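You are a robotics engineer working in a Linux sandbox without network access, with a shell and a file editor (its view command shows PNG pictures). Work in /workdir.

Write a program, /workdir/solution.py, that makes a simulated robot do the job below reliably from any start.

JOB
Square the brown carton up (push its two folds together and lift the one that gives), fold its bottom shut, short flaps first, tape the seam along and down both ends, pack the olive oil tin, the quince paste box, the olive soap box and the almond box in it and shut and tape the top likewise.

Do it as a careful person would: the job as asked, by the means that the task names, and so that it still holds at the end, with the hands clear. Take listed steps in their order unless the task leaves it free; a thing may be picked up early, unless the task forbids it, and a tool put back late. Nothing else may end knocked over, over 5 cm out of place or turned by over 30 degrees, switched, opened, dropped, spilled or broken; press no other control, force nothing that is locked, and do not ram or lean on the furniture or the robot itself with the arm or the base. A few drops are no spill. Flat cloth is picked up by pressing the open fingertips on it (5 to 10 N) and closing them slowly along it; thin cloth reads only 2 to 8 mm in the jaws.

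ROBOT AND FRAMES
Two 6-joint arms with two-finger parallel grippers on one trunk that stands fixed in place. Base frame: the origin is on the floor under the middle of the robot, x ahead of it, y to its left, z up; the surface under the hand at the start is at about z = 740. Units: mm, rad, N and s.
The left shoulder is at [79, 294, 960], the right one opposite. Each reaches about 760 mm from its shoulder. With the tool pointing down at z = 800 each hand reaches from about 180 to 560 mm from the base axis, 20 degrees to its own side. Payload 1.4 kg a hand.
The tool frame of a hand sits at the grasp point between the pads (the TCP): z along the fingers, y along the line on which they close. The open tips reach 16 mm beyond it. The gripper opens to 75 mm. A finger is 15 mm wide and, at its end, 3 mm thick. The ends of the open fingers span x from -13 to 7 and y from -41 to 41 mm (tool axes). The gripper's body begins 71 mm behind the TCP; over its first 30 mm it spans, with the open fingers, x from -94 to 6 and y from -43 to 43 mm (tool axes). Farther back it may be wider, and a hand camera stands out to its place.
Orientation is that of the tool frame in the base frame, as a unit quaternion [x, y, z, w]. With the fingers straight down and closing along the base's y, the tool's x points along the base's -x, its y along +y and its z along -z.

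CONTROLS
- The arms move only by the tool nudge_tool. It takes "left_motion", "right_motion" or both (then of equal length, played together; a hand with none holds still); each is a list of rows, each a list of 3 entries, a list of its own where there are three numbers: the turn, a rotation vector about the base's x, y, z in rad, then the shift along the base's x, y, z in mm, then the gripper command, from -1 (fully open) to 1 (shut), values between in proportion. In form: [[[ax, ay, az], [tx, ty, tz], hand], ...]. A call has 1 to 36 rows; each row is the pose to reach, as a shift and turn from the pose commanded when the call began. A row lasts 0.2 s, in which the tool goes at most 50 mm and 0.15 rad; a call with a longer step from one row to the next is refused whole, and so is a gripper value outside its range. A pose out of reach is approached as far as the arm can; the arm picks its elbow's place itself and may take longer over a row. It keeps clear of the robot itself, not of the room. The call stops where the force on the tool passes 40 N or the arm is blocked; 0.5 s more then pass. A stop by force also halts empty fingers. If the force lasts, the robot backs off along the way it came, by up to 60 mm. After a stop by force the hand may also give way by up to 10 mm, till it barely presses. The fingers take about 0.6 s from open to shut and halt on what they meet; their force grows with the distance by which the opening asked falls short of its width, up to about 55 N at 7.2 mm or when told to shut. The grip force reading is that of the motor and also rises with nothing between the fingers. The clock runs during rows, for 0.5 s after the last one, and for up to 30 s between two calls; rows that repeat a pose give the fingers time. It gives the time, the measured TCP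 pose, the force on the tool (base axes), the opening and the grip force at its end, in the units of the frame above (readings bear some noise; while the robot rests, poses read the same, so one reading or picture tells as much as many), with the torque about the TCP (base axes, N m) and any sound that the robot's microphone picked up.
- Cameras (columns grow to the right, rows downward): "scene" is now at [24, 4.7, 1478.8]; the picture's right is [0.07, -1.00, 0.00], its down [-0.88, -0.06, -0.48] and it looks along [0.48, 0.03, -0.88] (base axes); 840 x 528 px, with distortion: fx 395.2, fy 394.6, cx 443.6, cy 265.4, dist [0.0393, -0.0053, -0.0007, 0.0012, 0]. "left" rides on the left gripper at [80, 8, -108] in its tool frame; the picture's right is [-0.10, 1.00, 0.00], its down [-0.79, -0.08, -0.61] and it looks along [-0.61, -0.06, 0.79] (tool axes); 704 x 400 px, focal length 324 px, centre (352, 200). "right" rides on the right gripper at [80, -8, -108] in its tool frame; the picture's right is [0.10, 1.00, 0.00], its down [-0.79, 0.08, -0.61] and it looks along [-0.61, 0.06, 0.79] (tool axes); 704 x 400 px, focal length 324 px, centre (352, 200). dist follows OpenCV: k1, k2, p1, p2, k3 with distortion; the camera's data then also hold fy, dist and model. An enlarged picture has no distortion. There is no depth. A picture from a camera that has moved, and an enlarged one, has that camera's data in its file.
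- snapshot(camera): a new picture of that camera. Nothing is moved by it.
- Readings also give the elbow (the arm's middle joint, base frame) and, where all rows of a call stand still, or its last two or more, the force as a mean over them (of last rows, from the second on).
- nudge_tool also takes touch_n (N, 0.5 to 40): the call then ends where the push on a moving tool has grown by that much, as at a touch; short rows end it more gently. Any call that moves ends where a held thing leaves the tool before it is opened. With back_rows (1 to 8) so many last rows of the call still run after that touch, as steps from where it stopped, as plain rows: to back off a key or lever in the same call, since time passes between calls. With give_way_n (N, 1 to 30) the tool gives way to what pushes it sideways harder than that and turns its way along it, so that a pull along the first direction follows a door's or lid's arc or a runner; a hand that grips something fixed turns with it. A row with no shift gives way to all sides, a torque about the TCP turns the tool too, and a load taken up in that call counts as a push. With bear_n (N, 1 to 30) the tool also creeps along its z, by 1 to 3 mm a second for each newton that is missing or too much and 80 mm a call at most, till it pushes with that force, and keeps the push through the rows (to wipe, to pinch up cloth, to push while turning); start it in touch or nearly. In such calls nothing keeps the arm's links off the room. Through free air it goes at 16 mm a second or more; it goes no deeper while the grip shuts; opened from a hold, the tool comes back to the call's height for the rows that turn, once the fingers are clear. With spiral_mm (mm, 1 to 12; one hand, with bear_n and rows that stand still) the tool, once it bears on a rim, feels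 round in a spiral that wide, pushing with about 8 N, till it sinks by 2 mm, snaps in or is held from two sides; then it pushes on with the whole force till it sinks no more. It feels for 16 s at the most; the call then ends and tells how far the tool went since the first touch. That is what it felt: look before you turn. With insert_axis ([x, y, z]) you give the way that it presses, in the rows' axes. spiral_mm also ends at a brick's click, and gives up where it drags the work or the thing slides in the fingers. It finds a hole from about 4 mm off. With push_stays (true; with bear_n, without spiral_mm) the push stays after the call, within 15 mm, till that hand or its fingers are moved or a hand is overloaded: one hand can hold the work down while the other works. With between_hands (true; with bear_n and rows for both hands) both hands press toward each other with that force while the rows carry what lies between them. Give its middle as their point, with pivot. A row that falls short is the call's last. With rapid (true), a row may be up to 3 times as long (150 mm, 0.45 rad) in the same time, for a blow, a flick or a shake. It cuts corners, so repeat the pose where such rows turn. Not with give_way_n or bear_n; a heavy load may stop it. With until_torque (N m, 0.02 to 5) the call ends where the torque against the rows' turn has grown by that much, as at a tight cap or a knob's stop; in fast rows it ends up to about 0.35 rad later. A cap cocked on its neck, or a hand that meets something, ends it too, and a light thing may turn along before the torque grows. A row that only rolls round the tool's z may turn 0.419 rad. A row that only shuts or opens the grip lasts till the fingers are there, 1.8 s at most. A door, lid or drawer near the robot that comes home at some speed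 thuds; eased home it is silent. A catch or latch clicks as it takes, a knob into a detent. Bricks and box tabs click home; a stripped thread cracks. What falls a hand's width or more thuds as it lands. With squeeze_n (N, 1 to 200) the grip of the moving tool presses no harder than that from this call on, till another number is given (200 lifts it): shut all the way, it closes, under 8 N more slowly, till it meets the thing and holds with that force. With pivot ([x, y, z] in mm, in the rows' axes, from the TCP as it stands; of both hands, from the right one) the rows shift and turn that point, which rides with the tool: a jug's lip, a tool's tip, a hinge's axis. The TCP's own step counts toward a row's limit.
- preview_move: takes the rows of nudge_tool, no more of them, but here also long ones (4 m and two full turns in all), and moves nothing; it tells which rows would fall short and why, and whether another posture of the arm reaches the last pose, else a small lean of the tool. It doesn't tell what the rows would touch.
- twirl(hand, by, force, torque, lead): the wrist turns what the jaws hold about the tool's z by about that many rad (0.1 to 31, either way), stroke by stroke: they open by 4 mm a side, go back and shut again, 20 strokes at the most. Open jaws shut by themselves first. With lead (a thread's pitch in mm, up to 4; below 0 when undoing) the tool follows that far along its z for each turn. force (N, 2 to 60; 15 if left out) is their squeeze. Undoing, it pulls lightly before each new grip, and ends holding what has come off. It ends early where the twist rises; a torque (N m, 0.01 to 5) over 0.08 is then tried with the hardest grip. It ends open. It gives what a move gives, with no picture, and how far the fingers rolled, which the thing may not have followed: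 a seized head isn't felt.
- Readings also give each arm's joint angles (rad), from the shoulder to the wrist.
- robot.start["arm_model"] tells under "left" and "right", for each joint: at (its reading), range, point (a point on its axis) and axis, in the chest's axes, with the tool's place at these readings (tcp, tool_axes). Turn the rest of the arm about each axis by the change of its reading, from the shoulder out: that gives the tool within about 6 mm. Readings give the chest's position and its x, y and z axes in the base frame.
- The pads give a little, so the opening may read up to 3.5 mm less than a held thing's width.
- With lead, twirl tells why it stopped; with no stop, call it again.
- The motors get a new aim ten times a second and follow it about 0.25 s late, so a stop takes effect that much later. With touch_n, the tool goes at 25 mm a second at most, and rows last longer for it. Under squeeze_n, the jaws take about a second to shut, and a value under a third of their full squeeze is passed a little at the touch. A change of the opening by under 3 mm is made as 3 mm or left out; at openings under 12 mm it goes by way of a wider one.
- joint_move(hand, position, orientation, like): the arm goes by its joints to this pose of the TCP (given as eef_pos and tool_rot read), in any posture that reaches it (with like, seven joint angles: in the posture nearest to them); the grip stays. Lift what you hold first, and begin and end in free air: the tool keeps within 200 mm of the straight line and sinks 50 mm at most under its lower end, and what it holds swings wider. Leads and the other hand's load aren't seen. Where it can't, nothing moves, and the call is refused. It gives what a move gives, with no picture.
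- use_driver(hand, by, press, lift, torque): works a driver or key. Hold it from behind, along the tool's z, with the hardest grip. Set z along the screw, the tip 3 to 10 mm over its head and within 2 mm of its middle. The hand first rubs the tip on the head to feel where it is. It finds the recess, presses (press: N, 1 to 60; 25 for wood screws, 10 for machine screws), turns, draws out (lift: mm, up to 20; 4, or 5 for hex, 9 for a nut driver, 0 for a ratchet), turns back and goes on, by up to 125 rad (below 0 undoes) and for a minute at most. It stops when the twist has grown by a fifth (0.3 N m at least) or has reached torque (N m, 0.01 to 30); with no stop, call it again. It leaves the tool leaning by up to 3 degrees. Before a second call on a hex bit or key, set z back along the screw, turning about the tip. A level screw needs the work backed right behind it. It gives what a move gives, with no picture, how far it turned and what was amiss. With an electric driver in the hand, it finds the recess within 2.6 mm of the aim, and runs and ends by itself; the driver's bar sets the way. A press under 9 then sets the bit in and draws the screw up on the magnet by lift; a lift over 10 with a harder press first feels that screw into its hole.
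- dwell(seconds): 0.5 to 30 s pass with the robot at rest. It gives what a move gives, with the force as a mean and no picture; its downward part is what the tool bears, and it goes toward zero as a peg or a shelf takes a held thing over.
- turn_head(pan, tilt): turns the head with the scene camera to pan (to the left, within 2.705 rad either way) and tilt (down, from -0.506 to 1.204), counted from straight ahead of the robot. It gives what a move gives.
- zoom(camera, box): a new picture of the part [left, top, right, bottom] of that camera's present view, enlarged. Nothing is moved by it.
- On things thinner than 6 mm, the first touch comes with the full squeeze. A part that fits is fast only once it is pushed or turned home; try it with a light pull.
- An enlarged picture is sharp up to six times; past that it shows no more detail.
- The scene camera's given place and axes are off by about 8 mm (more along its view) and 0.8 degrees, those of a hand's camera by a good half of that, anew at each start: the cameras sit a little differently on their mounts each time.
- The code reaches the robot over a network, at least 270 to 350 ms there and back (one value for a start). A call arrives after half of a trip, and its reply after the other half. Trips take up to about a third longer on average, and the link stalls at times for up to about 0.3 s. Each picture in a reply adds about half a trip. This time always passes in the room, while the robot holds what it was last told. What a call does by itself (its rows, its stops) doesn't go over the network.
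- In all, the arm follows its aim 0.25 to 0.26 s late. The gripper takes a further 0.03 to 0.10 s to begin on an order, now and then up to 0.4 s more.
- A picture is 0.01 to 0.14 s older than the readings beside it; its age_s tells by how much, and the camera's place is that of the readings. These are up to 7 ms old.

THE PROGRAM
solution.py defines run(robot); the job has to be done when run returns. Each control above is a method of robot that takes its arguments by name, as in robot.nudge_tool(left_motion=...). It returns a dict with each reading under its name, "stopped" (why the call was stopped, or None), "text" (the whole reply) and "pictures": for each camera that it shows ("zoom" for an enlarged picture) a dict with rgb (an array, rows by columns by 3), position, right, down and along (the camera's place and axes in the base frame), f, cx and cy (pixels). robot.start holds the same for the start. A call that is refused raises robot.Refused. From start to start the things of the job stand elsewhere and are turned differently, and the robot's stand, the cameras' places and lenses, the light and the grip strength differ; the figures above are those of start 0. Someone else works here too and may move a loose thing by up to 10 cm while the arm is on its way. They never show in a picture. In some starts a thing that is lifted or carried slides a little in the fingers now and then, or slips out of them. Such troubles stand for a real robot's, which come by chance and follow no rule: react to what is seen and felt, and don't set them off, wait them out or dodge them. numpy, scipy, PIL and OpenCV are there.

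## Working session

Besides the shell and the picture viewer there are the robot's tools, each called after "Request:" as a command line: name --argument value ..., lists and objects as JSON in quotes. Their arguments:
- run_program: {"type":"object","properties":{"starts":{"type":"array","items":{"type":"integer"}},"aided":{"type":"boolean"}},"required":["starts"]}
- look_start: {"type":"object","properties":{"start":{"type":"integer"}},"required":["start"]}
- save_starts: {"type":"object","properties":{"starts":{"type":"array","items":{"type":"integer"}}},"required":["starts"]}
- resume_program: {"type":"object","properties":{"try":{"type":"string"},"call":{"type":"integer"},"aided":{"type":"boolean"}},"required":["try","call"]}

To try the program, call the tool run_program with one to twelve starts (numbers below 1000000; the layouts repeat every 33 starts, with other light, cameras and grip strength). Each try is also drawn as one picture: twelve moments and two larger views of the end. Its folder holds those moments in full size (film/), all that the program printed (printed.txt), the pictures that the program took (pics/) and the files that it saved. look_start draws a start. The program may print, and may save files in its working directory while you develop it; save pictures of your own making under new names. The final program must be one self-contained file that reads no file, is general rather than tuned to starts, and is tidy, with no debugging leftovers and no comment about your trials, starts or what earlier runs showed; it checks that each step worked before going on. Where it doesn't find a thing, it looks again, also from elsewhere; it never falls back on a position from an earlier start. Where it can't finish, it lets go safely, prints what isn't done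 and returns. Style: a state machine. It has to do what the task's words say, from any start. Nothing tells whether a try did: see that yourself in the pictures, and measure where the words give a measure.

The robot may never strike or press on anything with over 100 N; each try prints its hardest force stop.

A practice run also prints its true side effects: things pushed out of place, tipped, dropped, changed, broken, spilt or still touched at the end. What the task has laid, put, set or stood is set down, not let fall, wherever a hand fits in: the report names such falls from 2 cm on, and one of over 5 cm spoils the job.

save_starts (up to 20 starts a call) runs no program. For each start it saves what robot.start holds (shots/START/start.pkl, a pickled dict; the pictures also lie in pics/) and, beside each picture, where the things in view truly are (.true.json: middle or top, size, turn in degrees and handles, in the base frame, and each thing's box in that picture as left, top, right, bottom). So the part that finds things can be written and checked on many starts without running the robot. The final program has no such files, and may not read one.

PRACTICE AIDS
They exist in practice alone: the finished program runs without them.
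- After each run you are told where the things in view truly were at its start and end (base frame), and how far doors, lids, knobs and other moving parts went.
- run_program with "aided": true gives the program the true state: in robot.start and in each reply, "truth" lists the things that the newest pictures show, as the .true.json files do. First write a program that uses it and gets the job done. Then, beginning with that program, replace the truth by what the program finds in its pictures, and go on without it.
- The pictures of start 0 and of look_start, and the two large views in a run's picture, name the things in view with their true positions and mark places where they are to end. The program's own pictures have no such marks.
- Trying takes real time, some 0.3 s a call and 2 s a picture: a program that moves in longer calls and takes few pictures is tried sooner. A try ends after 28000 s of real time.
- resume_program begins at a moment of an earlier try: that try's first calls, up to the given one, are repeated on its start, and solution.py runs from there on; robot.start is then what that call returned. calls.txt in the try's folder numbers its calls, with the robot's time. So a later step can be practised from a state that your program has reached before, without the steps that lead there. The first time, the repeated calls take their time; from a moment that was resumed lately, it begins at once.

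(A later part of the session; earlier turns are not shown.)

```bash
cd /workdir; sed -n 1,400p src/f_moves.py
```

```text
# ---------------------------------------------------------------------------------------------- moving the goods

GRIP_DEPTH = 17.0
GRIP_TILT = 7.0
GOODS_SQUEEZE = 20


def grasp_pose(place, z):
    """The left hand with its fingertips at a height, closing across the place's x axis."""
    point = place.at(0, 0, z)
    heading = outward('left', point)
    return tips_at(point, upright('left', point, aim(heading + wrap(place.yaw - heading, 180), GRIP_TILT), spare=3))


def take(arms, good, place):
    """Takes a good from above, beginning over it, and lifts it. Where a fingertip lands on it, the hand tries aside."""
    z = TABLE + good.height - GRIP_DEPTH
    for spot in (place.shifted(0, aside) for aside in (0, 9, -9)):
        arms.move({'left': grasp_pose(spot, z + 32)}, speed=100, hold=1)
        arms.move({'left': grasp_pose(spot, z).moved(arms.lag('left'))}, speed=60, hold=1)
        if arms.pose('left').tips[2] < z + 9:
            break
    else:
        raise Trouble(f'the fingers do not get past the {good.name}')
    arms.grip({'left': SHUT}, hold=5, squeeze=GOODS_SQUEEZE)
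    check_held(arms, good)
    arms.move({'left': grasp_pose(spot, z + 62)}, speed=100, hold=1)
    check_held(arms, good)


def holds(arms, good):
    return min(abs(arms.gap('left') + 1 - size) for size in (good.width, good.height)) < 5


def check_held(arms, good):
    if not holds(arms, good):
        raise Trouble(f'the {good.name} is not between the fingers')


def put_down(arms, good, place):
    z = TABLE + good.height - GRIP_DEPTH
    arms.travel({'left': grasp_pose(place, z + 62)}, lambda points: TABLE + good.height + 40, speed=150)
    check_held(arms, good)
    lag = arms.lag('left')
    arms.move({'left': [grasp_pose(place, z + rise).moved(lag) for rise in (10, -10)]}, speed=60, hold=1)
    arms.move({'left': grasp_pose(place, z).moved(lag * (1, 1, 0)).opened(OPEN)}, hold=3, squeeze_n=200)
    arms.move({'left': grasp_pose(place, z + 70)}, speed=100)


def drag_pose(hand, point, gap=SHUT):
    """The hand with a pad's edge at a point. Far out it has to be open: then it is the pad of the upper finger."""
    R = upright(hand, point, aim(outward(hand, point), 0) @ rot_z(90 if gap else 70 * (hand == 'left')), 25, 12)
    return tips_at(point - R[:, 1] * np.sign(R[2, 1]) * gap / 2, R, gap)


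def drag_spot(good, place):
    """Where on a good the left hand presses to drag it, and how far open it is. Off its axes the good would tip."""
    nearer = place.local(SHOULDER['left'])[:2]
    if norm(nearer) < 640:
        return np.zeros(2), SHUT
    axis = np.argmax(abs(nearer))
    inset = 0.75 * good.height * abs(unit(nearer)[axis])
    return np.eye(2)[axis] * np.sign(nearer) * ((good.length, good.width)[axis] / 2 - inset), 1.1 * good.height


def drag(arms, tracks, force, gap=SHUT):
    """Presses the fingertips on a thing, beginning over it, and draws each hand along its track of points."""
    def poses(index, up=0.0, firm=0.0, pull=0.0):
        result = {}
        for hand, track in tracks.items():
            point, way = track[index] + Z * up, track[index] - track[index - 1]
            point -= rot_z(outward(hand, point)) @ X * 0.7 * min(up, gap) * (gap > 0)
            load = force * min(1, 560 / norm(point - SHOULDER[hand])) * (pull * way / max(norm(way), 1) - firm * Z)
            result[hand] = loaded(hand, drag_pose(hand, point, gap), (load, point))
        return result

    arms.move(poses(0, 18), speed=100, hold=1)
    arms.move({hand: [poses(0, -3)[hand].moved(arms.lag(hand)), poses(0, 0, 0.5)[hand]] for hand in tracks}, speed=60)
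    arms.move(poses(0, 0, 1), speed=60, hold=1)
    ends = {hand: arms.pose(hand).tips + track[-1] - track[0] for hand, track in tracks.items()}
    path = [poses(index, 0, 1, 0.4) for index in range(1, len(next(iter(tracks.values()))))]
    arms.move({hand: [step[hand] for step in path] for hand in tracks}, speed=70, hold=1)
    for _ in range(2):
        short = {hand: (end - arms.pose(hand).tips) * (1, 1, 0) for hand, end in ends.items()}
        if max(map(norm, short.values())) > 5:
            arms.move({hand: arms.told[hand].moved(np.clip(short[hand], -25, 25)) for hand in tracks}, speed=50, hold=1)
    arms.move({hand: [poses(-1, up)[hand] for up in (0, 75)] for hand in tracks}, speed=100)


class Stowing:
    """Puts the held good into the carton."""

    # The row of each good (-1 near, 1 far), the height of its floor, and the height at which it clears the other row.
    PLACES = {TIN: (-1, 747, 802), QUINCE: (1, 747, 802),
              SOAP: (-1, 747 + TIN.height, 807), ALMOND: (1, 747 + QUINCE.height, 830)}

    def __init__(self, arms, good, carton):
        self.arms, self.good, self.carton = arms, good, carton
        self.row, self.floor, self.clear = self.PLACES[good]
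        self.x, self.lean = (42, 16.6) if self.row > 0 else (-37, -12)
        self.y = -20.0

    def pose(self, x, y, underside, lean=0.0):
        point = self.carton.at(x, y, underside + self.good.height - GRIP_DEPTH)
        R = self.carton.R @ rot_y(-lean) @ aim(-90, GRIP_TILT)
        return tips_at(point, R if lean else upright('left', point, R))

    def in_row(self, up, off=0.0, lean=1.0):
        return self.pose(self.x - off * self.row, self.y, self.floor + up, self.lean * lean)

    def over_row(self):
        return self.pose(10 * self.row, self.y, 835, self.lean / 2)

    def bring_in(self):
        arms, start = self.arms, self.carton.local(self.arms.told['left'].tips)
        arms.travel({'left': self.pose(np.clip(start[0], -100, 20), max(start[1], 230), 930)}, lambda points: TABLE + 80)
        arms.move({'left': [self.pose(0, 100, 935), self.pose(0, -10, 935)]}, speed=120, hold=1)
        check_held(arms, self.good)
        arms.move({'left': [self.pose(0, -10, 880), self.pose(0, -15, 845)]}, speed=100, hold=1)

    def lower(self, lag):
        """The hand only just fits between the short flaps. Where it lands on one, it is swung toward it."""
        for _ in range(4):
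            down = [self.over_row(), self.in_row(self.clear - self.floor), self.in_row(12)]
            self.arms.move({'left': [pose.moved(lag) for pose in down]}, speed=60, hold=1)
            _, aside, short = (self.arms.lag('left') - lag) @ self.carton.R
            if short > -10:
                return
            self.y += 10 * np.sign(aside)

    def set_down(self):
        """Sets the good down and lets go; a stop on the way down means that it has arrived."""
        arms, lag = self.arms, self.arms.lag('left')
        with suppress(Trouble):
            self.lower(lag)
            arms.move({'left': self.in_row(-8, 2).moved(lag)}, speed=40, hold=1)
        arms.move({'left': self.in_row(4, 4).opened(self.good.width + 9)}, hold=3, squeeze_n=200)
        arms.move({'left': [self.in_row(30, 8, 0.9), self.over_row()]}, speed=100)
        if self.good == SOAP:
            self.push_to_wall()
        arms.move({'left': [self.pose(0, -10, 870), self.pose(0, -10, 925), self.pose(0, 200, 925)]}, speed=100)

    def push_to_wall(self):
        """Makes room for the other row."""
        arms, y = self.arms, self.y + 8
        arms.move({'left': [self.pose(20, y, self.floor + up).opened(SHUT) for up in (45, 40, 4)]}, speed=60, hold=1)
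        arms.move({'left': self.pose(-20, y, self.floor + 4, -8).moved(arms.lag('left'))}, speed=40, hold=1)
        arms.move({'left': self.pose(0, y, self.floor + 15)}, speed=100)

    def back_out(self):
        x, y, _ = self.carton.local(self.arms.pose('left').tips)
        if y < 200:
            self.arms.move({'left': [self.pose(x, y, 945), self.pose(0, 100, 945), self.pose(0, 230, 945)]}, speed=100, hold=1)


# ---------------------------------------------------------------------------------------------- opening the carton

class Squaring:
    """Opens the lying carton. Its place is that of the lower long wall, and the opening is 0 while it is flat."""

    def __init__(self, arms, carton, opening):
        self.arms, self.carton, self.opening, self.left = arms, carton, opening, carton.R @ Y
        self.folds = {'left': carton.at(0, 111, TABLE), 'right': carton.at(0, -261, TABLE)}
        self.hinge = carton.at(0, -114, TABLE + 4)

    def at_fold(self, hand, off=0.0, up=0.0, push=0.0, lift=0.0, lean=-40):
        """The shut hand at its fold on the table."""
        out = self.left * SIDE[hand]
        return pressing(hand, self.folds[hand] + out * off + Z * up, aim(self.carton.yaw, 0, lean * (hand == 'left')),
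                        Z * lift - out * push, SHUT)

    def brace(self, force, lean=-40):
        return self.at_fold('left', push=force, lift=-3, lean=lean)

    def bend(self, angle, firm=1, off=0):
        """The right hand at the raised fold."""
        R = aim(self.carton.yaw, ramp(angle, [30, 100], [0, 31.5]), -ramp(angle, [60, 120], [0, 28.6]))
        out, on = Z * sin(angle) - self.left * cos(angle), Z * cos(angle) + self.left * sin(angle)
        point = self.hinge + out * 152 + R[:, 2] * ramp(angle, [20, 90], [10, 16]) - R[:, 1] * (8 + off)
        force = on * ramp(angle, [90, 115], [1.5, 2.5]) - out * ramp(angle, [20, 50, 90, 115, 140], [10, 5, 3, 5, 3])
        return pressing('right', point, R, force * firm, SHUT)

    def beside(self, hand, up):
        return self.bend(self.opening, 0, 22).moved(Z * up) if hand == 'right' and self.opening else self.at_fold(hand, 14, up)

    def hover(self):
        return {hand: self.beside(hand, 75) for hand in SIDE}

    def run(self):
        self.arms.move({hand: self.beside(hand, 20) for hand in SIDE}, speed=100, hold=1)
        self.arms.move({hand: self.beside(hand, -9).moved(self.arms.lag(hand)) for hand in SIDE}, speed=50, hold=1)
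        for hand in SIDE:
            self.folds[hand][2] = self.arms.pose(hand).tips[2]
        if not self.opening:
            self.lift_fold()
        self.bend_over()

    def lift_fold(self):
        """Pushes the folds together and lifts the right one."""
        arms = self.arms
        arms.move({'left': self.brace(3), 'right': self.at_fold('right', push=3, lift=-1)}, speed=40, hold=1)
        arms.move({'left': self.brace(24), 'right': self.at_fold('right', push=24)}, speed=60, hold=1)
        self.hinge = self.carton.at(0, self.carton.local(arms.pose('right').tips)[1] + 144, TABLE + 4)
        arms.move({'right': self.at_fold('right', up=35, push=24, lift=2)}, speed=30, hold=1)
        arms.move({'left': self.brace(10), 'right': self.bend(22)}, speed=60)

    def bend_over(self):
        """Bends the walls past square, so that they stay open."""
        arms = self.arms
        for brace, angles, speed in (((5, -40), (30, 40, 50), 60), ((2, -63), (60, 70, 80, 90), 80), ((2, -63), (100, 110, 122), 80)):
            if path := [self.bend(angle) for angle in angles if angle > self.opening]:
                arms.move({'left': self.brace(*brace), 'right': path}, speed=speed)
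        arms.move({'left': [arms.told['left'].moved(self.left * out + Z * up) for out, up in ((8, 25), (30, 60), (170, 100))]})
        arms.move({'right': [self.bend(angle) for angle in np.linspace(122, 142, 5)]}, speed=60, hold=2)
        arms.move({'right': [self.bend(angle, 0) for angle in np.linspace(130, 70, 6)] + [self.bend(70, 0, 30)]}, speed=80)


def end_flap_pose(hand, carton, opening, back=0.0, up=0.0, tilt=70):
    """A hand before its short flap at the near end of the lying carton, as level as it can be."""
    point = carton.at(-99 - back, 111.5 * SIDE[hand] - 64 * cos(opening) / sin(opening), TABLE + 64 + up)
    point[0] = max(point[0], 337)
    while tilt > 50 and margin(hand, tips_at(point, aim(carton.yaw, tilt))) < 2.5:
        tilt -= 1
    return tips_at(point, aim(carton.yaw, tilt), 45)


def stand_up(arms, carton, opening, goal):
    """Takes the lying carton by its near short flaps and tips it onto its far end."""
    arms.move({hand: [end_flap_pose(hand, carton, opening, back, up) for back, up in ((55, 65), (45, 10), (0, 0))]
               for hand in SIDE}, speed=100, hold=1)
    arms.grip(dict.fromkeys(SIDE, SHUT), squeeze=8)
    check_pinched(arms, SIDE)
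    first, last = carton.shifted(116, 0), goal.shifted(-90, -5)

    def pose(hand, tipped, tilt, lift=-2.0):
        edge = first.toward(last, min(tipped / 55, 1))
        point = edge.at(0, 0, TABLE + lift) + edge.R @ rot_y(tipped) @ vec(-218, 111.5 * SIDE[hand], 68)
        return tips_at(point, aim(edge.yaw, tilt))

    level = {hand: np.degrees(np.arccos(-arms.told[hand].R[2, 2])) for hand in SIDE}
    arms.move({hand: [pose(hand, tipped, level[hand] - tipped, ramp(tipped, [0, 10, 45, 55], [5, 15, 15, -2]))
                      for tipped in np.linspace(0, 55, 8)] for hand in SIDE}, speed=100, turn=23, hold=1)
    for hand in SIDE:
        arms.move({hand: [arms.told[hand].opened(20)] * 3 + [pose(hand, 55, 52), pose(hand, 55, 52).opened(SHUT)]}, hold=4)
    arms.move({hand: [pose(hand, tipped, 107 - tipped) for tipped in np.linspace(55, 90, 5)] for hand in SIDE},
              speed=80, hold=1)
    arms.grip(dict.fromkeys(SIDE, 45))
    arms.move({hand: [Pose(arms.told[hand].p + goal.R @ shift, aim(goal.yaw, tilt))
                      for shift, tilt in (((-25, 0, 70), 32), ((-40, 70 * side, 75), 40))] for hand, side in SIDE.items()},
              speed=80)


def pinched(arms, hand):
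    return 1.2 < arms.gap(hand) < 9


def check_pinched(arms, hands):
    if not all(pinched(arms, hand) for hand in hands):
        raise Trouble('the fingers missed a flap')


# ---------------------------------------------------------------------------------------------- moving the carton

def clamp_pose(hand, carton, x, z, gap=0.0, force=0.0, lift=0.0, back=0.0):
    """The shut hand at its end wall of the carton, or a gap off it and drawn back."""
    side, k = SIDE[hand], ramp(carton.yaw, [15, 53], [0, 1])
    if hand == 'left':
        R, away = aim(-80 - 40 * k, 60), vec(0, 0.2, 0.7)
    else:
        R, away = aim(55 - 25 * k - 0.15 * k * back, 60, 17 * k - 0.1 * k * back), vec(-0.8 * k, 0.2 * k - 0.2, 0.8 - 0.35 * k)
    R = carton.R @ R
    pose = Pose(carton.at(*(vec(x, side * (HALF_LONG + gap), z) + away * back)) - R @ (-6, 0, TIP), R, SHUT)
    return loaded(hand, pose, (carton.R @ (0, -side * force, lift), pose.tips))


class Clamp:
    """Holds the carton between the fingertips of both hands, by its end walls."""

    def __init__(self, arms, x, z, force):
        self.arms, self.x, self.z, self.force = arms, x, z, force
        self.lags = dict.fromkeys(SIDE, np.zeros(3))

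    def pose(self, hand, carton, up=0.0, **options):
        return clamp_pose(hand, carton, self.x, self.z + up, **options).moved(self.lags[hand])

    def hover(self, carton):
        return {hand: self.pose(hand, carton, gap=25, back=90) for hand in SIDE}

    def close(self, carton):
        self.arms.move({hand: [self.pose(hand, carton, gap=18, back=15), self.pose(hand, carton, gap=10)]
                        for hand in SIDE}, speed=100, hold=1)
        self.lags = {hand: self.arms.lag(hand) for hand in SIDE}
        self.arms.move({hand: [self.pose(hand, carton), self.pose(hand, carton, force=self.force)] for hand in SIDE},
                       speed=60, hold=1)
        self.check()

    def tips(self):
        return [pose.p + pose.R @ (-6, 0, TIP) for pose in map(self.arms.pose, SIDE)]

    def check(self):
        left, right = self.tips()
        if not 190 < norm(left - right) < 260:
            raise Trouble('the carton is not between the hands')

    def felt(self):
        left, right = self.tips()
        return np.append((left + right)[:2] / 2, bearing(left - right))

    def open(self, carton, up=0.0):
        self.arms.move({hand: [self.pose(hand, carton, up), self.pose(hand, carton, up, gap=20),
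                               self.pose(hand, carton, up, gap=25, back=90)] for hand in SIDE}, speed=80)

    def slide(self, start, goal):
        """Moves the carton, and makes up for what the soft arms fall short by."""
        self.close(start)
        first, lead, done = self.felt(), np.zeros(3), 0.0

        def pose(hand, share):
            carton = start.toward(goal, share)
            twist = -carton.R @ X * SIDE[hand] * HALF_LONG * np.radians(lead[2])
            return self.pose(hand, carton, 12, force=self.force, lift=1).moved(np.append(lead[:2], 0) + twist)

        for share in (0.35, 0.7, 1, 1, 1):
            self.arms.move({hand: [pose(hand, s) for s in np.linspace(done, share, 3)] for hand in SIDE},
                           speed=60, turn=17, hold=1)
            self.check()
            short, done = first + (np.array(goal) - start) * share - self.felt(), share
            if share == 1 and norm(short[:2]) < 4 and abs(short[2]) < 1.5:
                break
            lead = np.clip(lead + short * (0.8, 0.8, 1.2), (-35, -35, -17), (35, 35, 17))
        self.arms.move({hand: self.pose(hand, goal, -4, force=self.force) for hand in SIDE}, speed=60, hold=1)
        self.open(goal)

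    def tumble(self, start, goal, high, end):
        """Lifts the carton by its near side, so that it swings over between the fingertips, and sets it down."""
        self.close(start)
        self.arms.move({hand: [self.pose(hand, start.toward(goal, share), (high - self.z) * share, force=self.force, lift=0.5)
                               for share in (0.25, 0.5, 0.75, 1)] for hand in SIDE}, speed=60, turn=23, hold=2)
        self.check()
        self.arms.move({hand: self.pose(hand, goal, end - 8 - self.z, force=self.force) for hand in SIDE}, speed=50, hold=1)
        self.open(goal, end - self.z)


# ---------------------------------------------------------------------------------------------- folding

def on_flap(hinge, inward, angle, radius, off=0.0):
    """A point on a flap's outer face, or off it, and the direction out of that face."""
    out = Z * sin(angle) - inward * cos(angle)
    return hinge + (Z * cos(angle) + inward * sin(angle)) * radius + out * (4 + off), out


class Top:
    """Poses over the upper end of the standing carton, in its axes and from the height of its long hinges."""

    def __init__(self, carton, z):
        self.carton, self.z = carton, z

    def at(self, x, y, z):
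        return self.carton.at(x, y, self.z + z)

    def local(self, point):
        return self.carton.local(point) - Z * self.z

    def press(self, hand, point, R, force=(0, 0, 0), gap=SHUT):
        return pressing(hand, self.at(*point), self.carton.R @ R, self.carton.R @ force, gap)

    def fork(self, hand, angle, force=0.0, off=0.0, up=0.0, gap=40):
        """The open hand astride its short flap, with the pad of the outer finger on it."""
        inward, R = -Y * SIDE[hand], aim(0, 15, -32 * SIDE[hand])
        point, out = on_flap(-112 * inward - 3.5 * Z - 4 * SIDE[hand] * X, inward, angle, 56, off - 2)
        return self.press(hand, point + Z * up - R[:, 1] * SIDE[hand] * gap / 2, R, -out * force, gap)

    def pinch(self, angle, gap, down=0.0, brace=0.0, back=0.0):
        """The left hand with the far flap between its fingers."""
        point, _ = on_flap(vec(77, 85 + back, 0), -X, angle, 34, -4)
        return self.press('left', point, rot_y(-angle) @ aim(-90, 76), (-brace, -0.08 * down, -down), gap)

    def towing(self, angle, gap, back=0.0):
        """The left hand at a long flap: over the near one while it is upright, else at the far one's end."""
        if angle:
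            return self.pinch(angle, gap, back=back)
        return self.press('left', (-77, 0.3 * back, 45 + back), aim(-90, 25), gap=gap)

    def prod(self, y, z, force=0.0):
        """The right hand over the right short flap."""
        return self.press('right', (-20, y, z), aim(80, 55), -Z * force)

    def astride(self, z=4.0, down=15.5, brace=0.0, y=40, gap=32):
        """The left hand with a finger on each long flap."""
        return self.press('left', (0, y, z), aim(-90, 30), (0, -brace, -down), gap)

    def beside_seam(self, z=3.0, down=13.0, x=40, y=10, brace=0.0):
        """The open left hand, leaned out of the tape gun's way, with the pad of its upper finger on the far flap."""
        R, point = self.carton.R @ aim(-105, 32, -26), self.at(x, y, z)
        pose = tips_at(point - R[:, 1] * np.sign(R[2, 1]) * OPEN / 2, R, OPEN)
        return loaded('left', pose, (self.carton.R @ vec(0, brace, -down), point))
```

```bash
cd /workdir; sed -n 400,800p src/f_moves.py
```

```text
def tow(arms, top, angle, goal):
    """Draws the upright carton to a place by a flap, and makes up for what the soft arm falls short by."""
    start = top.carton
    arms.move({'left': top.towing(angle, 36)}, speed=80, hold=1)
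    arms.grip({'left': SHUT}, hold=4)
    check_pinched(arms, ['left'])
    first = arms.pose('left')
    last = Pose(goal.at(*start.local(first.p)), goal.R @ start.R.T @ first.R)
    arms.move({'left': [Top(start.toward(goal, share), top.z).towing(angle, SHUT) for share in np.linspace(0.2, 1, 5)]},
              speed=70, turn=20, hold=1)
    for _ in range(2):
        now, told = arms.pose('left'), arms.told['left']
        short, turn = (last.p - now.p) * (1, 1, 0), np.degrees(rotvec(last.R @ now.R.T)[2])
        if norm(short) > 4 or abs(turn) > 1.5:
            arms.move({'left': Pose(told.p + np.clip(short, -25, 25), rot_z(np.clip(turn, -8, 8)) @ told.R)},
                      speed=50, turn=15, hold=1)
    there = Top(goal, top.z)
    leave_flap(arms, there, angle, 36)


def leave_flap(arms, top, angle, gap):
    """Draws the left hand off a flap. The light carton may come along, so the fingers feel whether it has."""
    for start, end in ((0, 65), (65, 115), (115, 150)):
        arms.move({'left': top.towing(angle, gap + start / 5, start)}, hold=3, squeeze_n=200)
        arms.move({'left': top.towing(angle, gap + start / 5, end)}, speed=100)
        arms.grip({'left': SHUT})
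        if not pinched(arms, 'left'):
            return
    raise Trouble('the hand does not get off the flap')


def start_short(arms, top):
    """Bends the short flaps half in with the pads. On the smooth fingertips the open sleeve would slip and collapse."""
    arms.move({hand: top.fork(hand, 0, off=10) for hand in SIDE}, speed=80, hold=1)
    arms.move({hand: [top.fork(hand, angle, min(angle / 2, 6.5)) for angle in np.linspace(0, 70, 8)] for hand in SIDE},
              speed=80, hold=2)
    arms.move({hand: [top.fork(hand, 35), top.fork(hand, 15, off=10), top.fork(hand, 0, off=25, up=45)] for hand in SIDE},
              speed=100)


class Fold:
    """A fingertip that folds a flap over. Where the flap lags, it pushes harder and keeps from sliding to the hinge.

    The tables give the distance from the hinge, the hand's tilt and heading, and the force, at some angles of the flap.
    """

    def __init__(self, arms, top, hand, hinge, inward, **tables):
        self.arms, self.top, self.hand, self.hinge, self.inward = arms, top, hand, hinge, inward
        self.tables, self.further, self.harder = tables, 0.0, 0.0

    def value(self, name, angle):
        return ramp(angle, *zip(*self.tables[name].items()))

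    def pose(self, angle, firm=0.0, off=0.0, further=0.0):
        radius = self.value('radius', angle) + self.further * firm + further
        point, out = on_flap(self.hinge, self.inward, angle, radius, off)
        force = Z * ramp(angle, [0, 25, 45, 80], [0, 1.2, 1.2, 0]) - out * (self.value('force', angle) + self.harder)
        return self.top.press(self.hand, point, aim(self.value('heading', angle), self.value('tilt', angle)), force * firm)

    def felt(self):
        """The flap's angle, and the fingertip's distance from the hinge."""
        lever = self.top.local(self.arms.pose(self.hand).tips) - self.hinge
        return 94 - bearing((lever @ self.inward, lever[2])), np.hypot(lever @ self.inward, lever[2])

    def follows(self, angle):
        felt, radius = self.felt()
        slid = self.value('radius', angle) - radius
        self.further = np.clip(self.further + 0.8 * (slid - np.clip(slid, -6, 0)), -15, 22)
        self.harder = np.clip(self.harder + 1.3 * (felt < angle - 8) - 1.3 * (felt > angle + 5), 0, 5)
        return felt >= angle - 8

    def check(self, least):
        felt, radius = self.felt()
        if not (least < felt < 185 and radius > 22):
            raise Trouble('the fingertip slid off a flap')


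def short_fold(arms, top, hand):
    inward = -Y * SIDE[hand]
    return Fold(arms, top, hand, -112 * inward - 3.5 * Z, inward, radius={90: 56, 150: 46},
                heading={0: -90} if hand == 'left' else {0: 55, 90: 65}, tilt={0: 52, 45: 43, 90: 32, 150: 18},
                force={15: 6, 50: 5, 90: 4, 150: 6})


def near_fold(arms, top):
    return Fold(arms, top, 'right', vec(-77, 52, 0), X, radius={0: 55}, heading={0: 0}, tilt={0: 55, 40: 50, 90: 34},
                force={0: 0, 15: 10, 35: 10, 65: 8, 90: 9})


def fold_over(arms, folds, angles, brace=None):
    """Takes the flaps through some angles, waiting for them at each."""
    for angle in angles:
        for _ in range(3):
            poses = {fold.hand: fold.pose(angle, 1) for fold in folds}
            arms.move({**poses, 'left': brace(angle)} if brace else poses, speed=60, hold=1)
            if all([fold.follows(angle) for fold in folds]):
                break


def fold_short(arms, top, start, limits):
    """Folds the short flaps in, beyond shut, so that they stay down."""
    folds = {hand: short_fold(arms, top, hand) for hand in SIDE}

    def path(hand, first, last, firm):
        return [folds[hand].pose(min(angle, limits[hand]), firm) for angle in np.linspace(first, last, 6)]

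    arms.move({hand: fold.pose(start) for hand, fold in folds.items()}, speed=80)
    fold_over(arms, folds.values(), np.linspace(start + 14, 104, 7))
    arms.move({hand: path(hand, 110, 152, 1) for hand in SIDE}, speed=80, hold=15)
    for fold in folds.values():
        fold.check(85)
    arms.move({hand: path(hand, 152, 90, 0) + [folds[hand].pose(70, 0, 70, -26)] for hand in SIDE}, speed=100)


def fold_far(arms, top, start):
    """Rolls the far flap down with the left hand, from the angle at which it stands, and keeps hold of it."""
    clear = 90 * (start > 0)
    arms.move({'left': top.pinch(start, 50), 'right': top.prod(-62, 20 + clear)}, speed=80, hold=1)
    arms.grip({'left': SHUT}, hold=4, squeeze=40)
    check_pinched(arms, ['left'])
    arms.move({'left': top.pinch(start, SHUT, 7), 'right': top.prod(-62, clear - 12, 2)}, speed=80, hold=1)
    arms.move({'left': [top.pinch(angle, SHUT, 7) for angle in np.linspace(start, 84, 8)] + [top.pinch(84, SHUT, 8)]},
              speed=80, turn=29, hold=1)
    arms.move({'right': top.prod(-70, max(clear, 60))})


def fold_near(arms, top, most):
    """Pushes the near flap over with the right hand. The left one holds the carton against that, with a force at most."""
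    def brace(angle):
        return top.pinch(ramp(angle, [52, 76], [84, 55]), SHUT, ramp(angle, [52, 76], [7, 5]),
                         most * ramp(angle, [0, 15, 30, 65, 100], [0, 1, 1, 0.7, 0.1]))

    near = near_fold(arms, top)
    way = [near.pose(0, 0, off, up).moved(top.carton.R @ Y * y) for off, y, up in ((0, -115, 90), (50, -75, 80), (35, -35, 20))]
    arms.move({'right': way + [near.pose(0, 0, 25)]}, hold=1)
    arms.move({'left': [brace(angle) for angle in (0, 5, 10)], 'right': [near.pose(angle, 1) for angle in (0, 5, 10)]}, speed=60)
    fold_over(arms, [near], (18, 28, 40, 52, 64, 76, 88), brace)
    arms.move({'left': brace(100), 'right': near.pose(100, 1)}, speed=60, hold=10)
    near.check(75)
    arms.move({'left': top.pinch(46, SHUT, 1), 'right': [near.pose(90), near.pose(60, off=5), near.pose(45, off=55)]}, speed=100)


# ---------------------------------------------------------------------------------------------- taping

GUN_GRIP, GUN_GRIP_AXES = vec(187, 38, 5), rot_y(-15) @ rot_z(180)
GUN_WEIGHT, GUN_MIDDLE = 4.3, vec(130, 45, 0)


class TapeGun:
    """The tape gun in the right hand."""

    def __init__(self, arms):
        self.arms, self.grip = arms, GUN_GRIP

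    def pose(self, roller, G, force=np.zeros(3), carried=1.0):
        pose = Pose(roller + G @ self.grip, G @ GUN_GRIP_AXES)
        return loaded('right', pose, (force, roller), (Z * GUN_WEIGHT * carried, roller + G @ GUN_MIDDLE))

    def over(self, top, y, z, slope, push=0.0, up=0.0, aside=0.0):
        """The roller in the plane of the seam, and the handle at a slope."""
        R = top.carton.R
        return self.pose(top.at(aside, y, z), R @ rot_x(slope) @ np.roll(np.eye(3), 1, 0), R @ vec(0, push, up))

    def felt(self):
        """The roller's place and the gun's axes by the arm's readings."""
        pose = self.arms.pose('right')
        G = pose.R @ GUN_GRIP_AXES.T
        return pose.p - G @ self.grip, G

    def solids(self):
        roller, G = self.felt()
        return [roller + points @ G.T for points in (ROLL, BAND)]

    def correct(self, roller):
        """Takes in where the roller truly is."""
        felt, G = self.felt()
        self.grip = self.grip - G.T @ (roller - felt)

    def at_handle(self, place, up=0.0, twist=None):
        """The hand at the handle of the lying gun."""
        roller, G = lying_gun(place)
        skew, tilt = twist or self.twist(place)
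        return Pose(roller + G @ self.grip + Z * (up + tilt / 4), rot_z(skew) @ G @ rot_x(tilt) @ GUN_GRIP_AXES)

    def twist(self, place):
        """By how much the hand must be askew to the handle, and tilted about it, for the arm to get there."""
        def cost(twist):
            lack = 3 - min(3, *(margin('right', self.at_handle(place, up, twist)) for up in (0, 40)))
            return twist[0] + 1.5 * twist[1] + 20 * lack

        return min(product(range(0, 52, 3), range(0, 37, 3)), key=cost)

    def over_handle(self, place):
        return self.at_handle(place, 80).opened(OPEN - 0.6 * self.twist(place)[1])

    def lying(self, place, up, carried=1.0):
        pose = self.at_handle(place, up)
        return loaded('right', pose, (Z * GUN_WEIGHT * carried, pose.p + lying_gun(place)[1] @ (GUN_MIDDLE - self.grip)))

    def halfway(self):
        """Up to this pose the gun is carried level and low, so that it would not fall far or roll away."""
        return self.lying(Place(430, -560, 260).shifted(-187, 38), 70)

    def level(self):
        return self.arms.told['right'].R[2, 2] < -0.5

    def take(self, place):
        self.arms.move({'right': self.at_handle(place, 30)}, speed=100, hold=1)
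        self.arms.move({'right': self.at_handle(place).moved(self.arms.lag('right'))}, speed=60, hold=1)
        self.arms.grip({'right': SHUT}, hold=4)
        self.check()
        self.arms.move({'right': self.lying(place, 70)}, speed=100, hold=1)
        self.check()

    def held(self):
        return self.arms.told['right'].gap == SHUT and 17 < self.arms.gap('right') < 34

    def check(self):
        if not self.held():
            raise Trouble('the tape gun is not between the fingers')

    def unbend(self):
        """Forgets the corrections, except for how far the handle has slid through the fingers."""
        self.grip = GUN_GRIP + X * np.clip(self.grip[0] - GUN_GRIP[0] - 5, 0, 70)

    def berth(self, home):
        """The place near `home`, swung round the roll as little as need be, at which the arm can lay the gun."""
        nearer = home.shifted(0, -min(2 * self.twist(home)[1], 22))
        for swing in range(0, 50, 2):
            place = nearer.shifted(100, -55, swing).shifted(-100, 55)
            if self.twist(place)[0] == 0:
                break
        return place

    def lay(self, place, swing):
        """Lays the gun down, and swings its handle back by an angle."""
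        arms, tilt = self.arms, self.twist(place)[1]
        arms.move({'right': [self.lying(place, tilt + 10), self.lying(place, tilt - 6, 0)]}, speed=80, hold=1)
        arms.move({'right': self.at_handle(place).opened(42)}, speed=40, hold=2)
        arms.grip({'right': OPEN - 0.6 * tilt}, hold=2)
        if swing > 14:
            swung = place.shifted(100, -55, -min(swing, 36)).shifted(-100, 55)
            arms.move({'right': [self.at_handle(place, 6), self.at_handle(swung.shifted(0, -18), 6)]}, speed=50, hold=1)
            place = swung
        arms.move({'right': [self.at_handle(place, 15), self.at_handle(place, 90)]}, speed=100)
        self.grip = GUN_GRIP


class Taping:
    """Lays a strip over the carton. The roller hops round the edges, since under a push it would shoot past them."""

    ON_TOP, ON_WALL = 17.0, 127.5
    LEAD = {-120: 1, -90: 3, 60: 0, 120: 5}  # Along the seam: how far beside it the aim must lie, as the wrist gives.
    ASIDE = vec(0, 6, -6)  # The tape takes only near the middle of the seam, so further tries are made to both sides.

    def __init__(self, gun, top, eye, attempt):
        self.gun, self.arms, self.top = gun, gun.arms, top
        self.sight = gun.felt()[0] - eye
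        self.push, self.aside, self.whole = min(6 + 0.7 * attempt, 7.5), self.ASIDE[attempt % 3], True

    def run(self):
        """Tells whether the strip went from end to end in one piece."""
        self.hold_flaps()
        self.arms.heard()
        try:
            self.up_right_end(self.feel_right_end())
            self.onto_flaps()
            self.along_seam()
            self.down_left_end()
        finally:
            self.leave()
        return self.whole

    def line(self, y):
        return self.aside + ramp(y, *zip(*self.LEAD.items()))

    def at(self, y, *place):
        return self.gun.over(self.top, y, *place, aside=self.line(y))

    def took(self):
        """Whether tape was laid since this was last asked."""
        sounds = self.arms.heard()
        self.whole &= 'snap' not in sounds
        return 'rip' in sounds

    def roller(self):
        return self.top.local(self.gun.felt()[0])

    def move(self, *poses, **left):
        self.arms.move({'right': poses, **left}, speed=50, hold=1)

    def settle(self, y, z, slope):
        """Takes the free roller to a point, and tells by how much the command had to lead it."""
        lead = np.zeros(3)
        for _ in range(3):
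            self.move(self.at(y, z, slope).moved(lead))
            short = vec(self.line(y), y, z) - self.roller()
            if norm(short) < 5:
                break
            lead += self.top.carton.R @ np.clip(0.8 * short, -12, 12)
        return lead

    def hold_flaps(self):
        steps = [self.top.astride(z, down, gap=OPEN) for z, down in ((50, 0), (8, 6), (4, 14))]
        self.arms.move({'left': steps}, speed=80, hold=1)
        self.arms.move({'left': self.top.astride()}, hold=3)

    def feel_right_end(self):
        """Touches the wall, which tells where along the line of sight the roller is."""
        at, wall = self.at, -self.ON_WALL
        self.arms.move({'right': [at(-158, 20, 86), at(-152, -40, 88)]}, speed=80)
        lead = self.settle(wall - 14, -48, 88) * (0.5, 0.5, 1)
        self.move(at(wall, -48, 88).moved(lead), at(wall, -48, 88, 3.5).moved(lead), left=self.top.astride(brace=2))
        beyond = np.clip(self.roller()[1] - wall - 4, -12, 28)
        self.gun.correct(self.gun.felt()[0] - self.sight / (self.sight @ self.top.carton.R)[1] * beyond)
        return lead

    def up_right_end(self, lead):
        """Sticks the tape on and rolls up. A roller that goes on without the left hand has gone over the edge early."""
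        at, wall, push, left = self.at, -self.ON_WALL, self.push, self.arms.pose('left').tips
        self.move(at(wall, -56, 88, 3.5).moved(lead), at(wall, -56, 88, push).moved(lead), left=self.top.astride(brace=push - 3.5))
        self.move(at(wall, -26, 88, push, 1.5).moved(lead))
        _, y, z = self.roller()
        if y > wall + 50 or 'rip' not in self.arms.heard():
            raise Trouble('the tape did not take on the right end')
        self.move(at(wall, -30 - z, 88, push - 0.5, 1.5).moved(lead))
        slid, gone = (self.arms.pose('left').tips - left) @ self.top.carton.R @ Y, self.roller()[1] - wall - 8
        if gone > slid + 35:
            self.touches_flaps(20)
            gone = slid
        self.top = Top(self.top.carton.shifted(0, max(0, gone)), self.top.z)
        self.move(at(wall - 4, -28 - z, 88).moved(lead), at(wall - 4, 34, 86), left=self.top.astride())

    def touches_flaps(self, most):
        """Takes in that the roller lies on the shut flaps."""
        self.gun.correct(self.gun.felt()[0] + Z * np.clip(self.ON_TOP - self.roller()[2], -most, most))

    def onto_flaps(self):
        self.took()
        for y, self.aside in zip((-99, -90, -90), self.aside + self.ASIDE):
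            lead = self.settle(y, 31, 84)
            self.move(self.at(y, 14, 82, 0.6, -6.5).moved(lead))
            if self.roller()[2] > self.ON_TOP - 14:
                self.move(self.at(-65, 14, 80, 1, -9))
                if self.took():
                    break
                self.move(self.at(-65, 31, 82))
        else:
            raise Trouble('the tape did not take on the flaps')
        if not self.whole:
            raise Trouble('the tape tore at the right edge')

    def along_seam(self):
        """Rolls on while the left hand makes way."""
        at, top = self.at, self.top
        way = [top.astride(down=0), top.astride(20, 0, y=85), top.astride(40, 0, y=115),
               top.beside_seam(55, 0, 60, 80).opened(32), top.beside_seam(45, 0, 70, 20)]
        self.arms.move({'right': at(-65, 14, 80, 1, -11), 'left': way}, speed=120, hold=1)
        self.move(at(10, 14, 60, 1.5, -11), at(70, 14, 46, 2, -11))
        self.touches_flaps(15)
        self.arms.move({'left': [top.beside_seam(30, 0), top.beside_seam(10, 0), top.beside_seam()]}, speed=100, hold=1)
        self.move(at(95, 15, 40, 1, -7), at(110, 15, 38, 1, -5), at(122, 14, 35, 0, -2))

    def down_left_end(self):
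        """Presses the tape down the wall and tilts the gun till its blade cuts."""
        at, wall = self.at, self.ON_WALL + 4
        self.move(at(wall + 13, 12, 34))
        for push, self.aside in zip(self.push + np.arange(4), self.aside + np.append(self.ASIDE, 0)):
            lead = self.settle(wall + 10, -9, 34) * (0.5, 0.5, 1)
            self.took()
            self.move(at(wall, -9, 34, -push).moved(lead), left=self.top.beside_seam(brace=push - 3.5))
            if self.took():
                break
            self.move(at(wall + 10, -9, 34).moved(lead), left=self.top.beside_seam())
        else:
            self.whole = False
        self.move(at(wall, -30, 35, -push, -1.5).moved(lead), left=self.top.beside_seam(brace=push - 3.5))
        self.took()
        self.move(at(wall, -58, 36, -push, -1).moved(lead))
        self.arms.heard()
        for slope in (46, 52, 58):
            self.move(at(wall, -60, slope, -push).moved(lead))
            if 'snap' in self.arms.heard():
                return
        self.move(at(150, -56, 52), at(160, 0, 52), at(155, 55, 55))

    def leave(self):
        """Lifts the gun and the left hand off the carton, from wherever they are."""
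        arms, (_, y, z) = self.arms, self.roller()
        slope = bearing((self.gun.felt()[1][:, 0] @ self.top.carton.R)[1:])
        if y < 0:
            y -= 25
            arms.move({'right': [self.at(y, z, slope), self.at(y - 15, 75, 86)]}, speed=80, hold=1)
        elif z < 0:
            y = max(y + 10, 150)
            self.move(self.at(y, z, slope))
        left = arms.pose('left').opened(None)
        arms.move({'left': [left.moved(Z * 15), left.moved(self.top.carton.R @ (65 * (y > 0), 0, 60))]}, speed=100)
        if y > 0:
            arms.move({'right': [self.at(y + 10, max(z, 40), 70), self.at(100, 100, 80), self.at(-100, 100, 85)]}, speed=120)
```

```bash
cd /workdir; cat dev/t_good.py; cat dev/h.py; cat src/z_dev.py; cat dv
```

```text
from h import *
src('a_base','b_pic','c_find')
def views(runs,tags,step=1):
    for r in runs:
        for s in [s for s in shots(r) if s['tag'] in tags and s['white'] and ('zoom' in s['file'] or 'scene' in s['file'])][::step]:
            yield s,View(load(s['file']),np.array(s['mount']),np.array(s['white']))
if __name__=='__main__':
  if sys.argv[1]=='hue':
    seen=set()
    for s,v in views(['111','118'],('clear','pack')):
        t=s['truth'].get(TIN.name)
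        if t and t['centre'][2]<762 and 'zoom' in s['file'] and s['run'] not in seen:
            p=Place(*t['centre'][:2],t['yaw']); m=v.mask([np.array([p.at(x,y,778) for x in(-45,45) for y in (-20,20)])])>0
            if m.sum()<3000: continue
            seen.add(s['run']); k=m&(v.strength>np.quantile(v.strength[m],0.4)); tb=(v.table>0.5)
            print(s['run'],'top hue',np.quantile(v.hue[k],[.1,.5,.9]).round(),'str %.2f'%np.median(v.strength[k]),'own %.2f pale %.2f table %.2f'%(good_colour(v,TIN)[m].mean(),v.pale[m].mean(),v.table[m].mean()),'table hue',np.quantile(v.hue[tb],[.02,.5,.98]).round())
  else:
    R={}
    for s,v in views(['111','118'],('clear','pack'),2):
        T={g:Place(*t['centre'][:2],t['yaw']) for g in GOODS if (t:=s['truth'].get(g.name)) and t['centre'][2]<760.5}
        if s['poses']['left'][0][1]<480: continue
        for g,p in T.items():
            if not v.inside(v.project(placed(p,[g.solid()])[0]),5).all() or (s['tag']=='pack' and norm(p.xy-(425,15))<130): continue
            hid=v.mask([placed(q,[h.solid()])[0] for h,q in T.items() if h is not g],3*v.mm(p.at(0,0,740)))
            gr,q=find_good(v,g,hid,[p.xy+(6,-6)]); R.setdefault((g.name,'zoom' in s['file']),[]).append((gr,norm(q.xy-p.xy),abs(wrap(q.yaw-p.yaw,180))))
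    for k,a in sorted(R.items()):
        a=np.array(a); print(k,len(a),'grade min/5%%/med %.2f %.2f %.2f'%(*np.quantile(a[:,0],[0,.05,.5]),),'err',np.quantile(a[:,1],[.5,.95,1]),'yaw',np.quantile(a[:,2],[.5,.95,1]))
import sys,json,glob,os,re,time,importlib
sys.path.insert(0,'/workdir')
import numpy as np, cv2
from PIL import Image
np.set_printoptions(suppress=True,precision=1,linewidth=170)
def src(*parts):
    g=sys._getframe(1).f_globals
    for p in parts: exec(compile(open(f'/workdir/src/{p}.py').read(),f'/workdir/src/{p}.py','exec'),g)
def load(path):
    p=json.load(open(path.replace('.png','.json'))); p['rgb']=np.array(Image.open(path).convert('RGB')); return p
def save(ims,cols=3,name='/workdir/m.png',w=None):
    if w: ims=[cv2.resize(i,(w,int(i.shape[0]*w/i.shape[1])),interpolation=cv2.INTER_AREA) for i in ims]
    ims=[np.dstack([i]*3) if i.ndim==2 else i for i in ims]
    H=max(i.shape[0] for i in ims);W=max(i.shape[1] for i in ims)
    M=np.zeros((H*((len(ims)+cols-1)//cols),W*cols,3),np.uint8)
    for k,i in enumerate(ims): M[k//cols*H:k//cols*H+i.shape[0],k%cols*W:k%cols*W+i.shape[1]]=i
    Image.fromarray(M).save(name)
def label(im,t,at=(3,12)):
    im=np.ascontiguousarray(im); cv2.putText(im,str(t),at,0,0.42,(0,0,0),3); cv2.putText(im,str(t),at,0,0.42,(255,255,0),1); return im
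def layout(i):
    o={}
    for f in sorted(glob.glob(f'/workdir/shots/{i%33}/pics/*.true.json')):
        for x in json.load(open(f))['things']: o[x['name']]=x
    return o
def shots(run):
    out=[]
    for d in sorted(glob.glob(f'/workdir/runs/{run}*')):
        if not os.path.exists(d+'/shots.jsonl'): continue
        S=[json.loads(l) for l in open(d+'/shots.jsonl')]; F=sorted(glob.glob(d+'/pics/*.png'),key=lambda f:int(os.path.basename(f).split('_')[0]))[-len(S):]
        for s,f in zip(S,F): s['file']=f; s['run']=os.path.basename(d); out.append(s)
    return out


import sys, builtins, pickle, json, io, traceback
np.set_printoptions(suppress=True,precision=1,linewidth=200)
def print(*a):
    with open('log.txt','a') as f: builtins.print(*a,file=f)
class Halt(BaseException): pass
class Spy:
    def __init__(s,robot): s._r=robot; s.start=robot.start; s.Refused=robot.Refused; s.n=0; s.truth={}; s.tag=''; s.t=0; s.job=None; s.all={}
    def __getattr__(s,name):
        f=getattr(s._r,name)
        def call(**k):
            s.n+=1; r=f(**k); s.t=r.get('t',s.t)
            if name in('snapshot','zoom'):
                tr=r.get('truth',[]); tr=tr if isinstance(tr,list) else tr.get('things',[])
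                s.truth={t['name']:t for t in tr}; s.all.update(s.truth); j=s.job
                with open('shots.jsonl','a') as o: o.write(json.dumps(dict(n=s.n,tag=s.tag,end=j.end.name,mount=j.eyes.mount.tolist(),white=None if j.eyes.white is None else j.eyes.white.tolist(),truth=s.truth,carton=j.carton and list(map(float,j.carton)),poses={h:[j.arms.pose(h).p.tolist(),j.arms.pose(h).R.tolist()] for h in SIDE}))+'\n')
            elif name!='turn_head':
                ex=[l[:110] if 'reach' not in l else l[:260] for l in r['text'].split('\n') if l and not l.startswith(('stops so','t:','left_','right_','chest','head pan','left joints','right joints'))]
                if ex: print('   >>',s.n,*ex)
            return r
        return call
class P_(pickle.Pickler):
    def persistent_id(s,o):
        if isinstance(o,Spy): return 'spy'
        if isinstance(o,type) and globals().get(o.__name__) is o and o.__module__==__name__: return o.__name__
        if o is BOTTOM: return 'BOTTOM'
        if o is TOP: return 'TOP'
def true_carton(T):
    f=T.get('brown carton')
    if not f: return None
    p=Place(*f['centre'][:2],wrap(f['yaw']+90)); z=f['centre'][2]
    w=rot_z(p.yaw)@X; p=p._replace(yaw=wrap(p.yaw,180))
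    if z<760: return Place(p.x,p.y,wrap(f['yaw']+90)) if abs(f['tilt'])<45 and 'flat' in T else p
    if z>880: return p
    return p.shifted(76.7 if z>840 else -76.7,0)
def flaps(T): return ' '.join(''.join(w[0] for w in n.split()[2:])+f"={t['now']:.0f}" for n,t in sorted(T.items()) if 'now' in t and 'carton' in n)
class Dev(Job):
    same=0
    def step(s,state):
        spy=s.arms.robot; spy.tag=state
        with open(f'state_{spy.n}.pkl','wb') as f: P_(f).dump((state,s.__dict__,spy.all))
        print(f'[{spy.n} t{spy.t:.0f}]',state)
        if STOP and STOP==state+(':'+s.end.name)*(':' in STOP) and spy.n>RESUME[1]: s.rest(); s.eyes.close_up(np.concatenate(placed(s.carton,s.shape))); print('   ',true_carton(spy.truth) and vec(*true_carton(spy.truth)),flaps(spy.truth)); return 'done'
        s.same=s.same+1 if getattr(s,'prev',0)==(state,len(s.goods)) else 0; s.prev=state,len(s.goods)
        if s.same>(12 if state=='clear' else 5): raise Halt('loop')
        if s.resumed: state,s.resumed=s.resumed,None; return state
        try: return super().step(state)
        except Exception as e:
            if not isinstance(e,Trouble): print('Error',traceback.format_exc()[-500:])
            raise
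    def let_go(s):
        super().let_go(); s.troubles=getattr(s,'troubles',0)+1
        if s.troubles>=TROUBLES: s.eyes.view(); raise Halt('troubles')
    def search(s,name,finder,least,around=None):
        def f(v):
            r=finder(v); s.grade=r[0]
            if r[0]<=least: print('    low grade',name,round(r[0],2),r[1] and vec(*r[1]))
            return r
        return super().search(name,f,least,around)
    def cmp(s,name,est,tr,extra='',always=True,per=180):
        if tr is None: print('   ',name,vec(*est),'no truth'); return est
        e=vec(est.x-tr.x,est.y-tr.y,wrap(est.yaw-tr.yaw,per)); bad=norm(e[:2])>8 or abs(e[2])>5
        if always or bad: print('   ',name,vec(*tr).round(),'err',e,f'g{s.grade:.2f}',extra,'BAD'*bool(bad))
        return tr if FIX and (norm(e[:2])>10 or abs(e[2])>8) else est
    def see_flat(s):
        super().see_flat(); t=s.arms.robot.truth.get('brown carton')
        s.carton=s.cmp('flat',s.carton,t and Place(*t['centre'][:2],t['yaw']).shifted(75,0,90),per=360)
    def see_good(s,g,view=None):
        s.grade=0; super().see_good(g,view); t=s.arms.robot.truth.get(g.name)
        if t: s.goods[g]=s.cmp(g.name,s.goods[g],Place(*t['centre'][:2],t['yaw']),f"tilt{t['tilt']}",False)
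    def see_carton(s,*a):
        v=super().see_carton(*a); T=s.arms.robot.truth; s.carton=s.cmp('carton',s.carton,true_carton(T),f"{v if len(v) else ''} t{T.get('brown carton',{}).get('tilt')} {flaps(T)}"); return v
    def on_its_side(s,o):
        v=super().on_its_side(o); T=s.arms.robot.truth; print('    side' if v else '    not side',vec(*s.carton).round(),f'g{s.grade:.2f}',T.get('brown carton',{}).get('centre'),true_carton(T) and vec(*true_carton(T)).round()); return v
    def see_gun(s):
        super().see_gun(); t=s.arms.robot.truth.get('green tape gun')
        s.cmp('gun',s.gun_place.shifted(141,-51,-180),t and Place(*t['centre'][:2],t['yaw']),f"tilt{t and t['tilt']}")
    def shift_good(s,sh):
        print('    shift',sh.good.name,'carry' if sh.carried else 'drag',vec(*s.goods[sh.good]).round(),vec(*sh.goal).round()); super().shift_good(sh)
    def approach(s,*a,**k):
        r=super().approach(*a,**k)
        if not r: print('    moved!',s.arms.robot.n)
        return r
    def true_roller(s):
        r,G=s.gun.felt(); g=s.arms.robot.truth.get('green tape gun')
        if not g: return None
        psi=bearing(G[:,2])+90; t=rot_z(psi)@X; d=vec(*g['handles'][0])-g['centre']; al=bearing((d@t,d[2]))+8.7
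        G2=rot(t,90-g['tilt'])@rot_z(psi-90)@rot_x(al)@np.roll(np.eye(3),1,0); true=vec(*g['centre'])-G2@vec(137,55,0)
        print('    roller off',(true-r)@s.carton.R,'slope',round(al),'tilt',g['tilt']); return true
    def see_roller(s):
        r=super().see_roller(); t=s.true_roller()
        if r is None: print('    no roller')
        elif t is not None:
            e=r-t; ray=unit(t-s.eyes.last.eye); print('    roller err',e@s.carton.R,'across',(e-ray*(e@ray))@s.carton.R)
        return r
def run(robot):
    spy=Spy(robot)
    if RESUME[0]:
        class U(pickle.Unpickler):
            def persistent_load(s,k): return spy if k=='spy' else globals()[k]
        state,d,spy.all=U(open(f'{RESUME[0]}/state_{RESUME[1]}.pkl','rb')).load(); job=Dev.__new__(Dev); job.__dict__={**Job(spy).__dict__,**d}; job.resumed=RESUME[2] or state; job.arms.__dict__.pop('heard',0); job.arms.sounds=set(); job.gun.grip=job.gun.grip if job.gun.held() else GUN_GRIP; spy.n=RESUME[1]
    else: job=Dev(spy); job.resumed=None
    spy.job=job
    try: job.run()
    except (Exception,Halt): print(traceback.format_exc()[-(600,60)[isinstance(sys.exc_info()[1],Halt)]:])
#!/bin/bash
# dv [stop state] [run call [state]]: builds the practice program
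cd /workdir; r=""; [ -n "$2" ] && r=$(ls -d /workdir/runs/$2* | head -1)
cat src/{a_base,b_pic,c_find,d_eyes,e_plan,f_moves,g_job,z_dev}.py > solution.py
echo "STOP='$1'; RESUME=('$r',${3:-0},'$4'); FIX=${FIX:-1}; TROUBLES=${TR:-1}" >> solution.py; python3 -m py_compile solution.py
```

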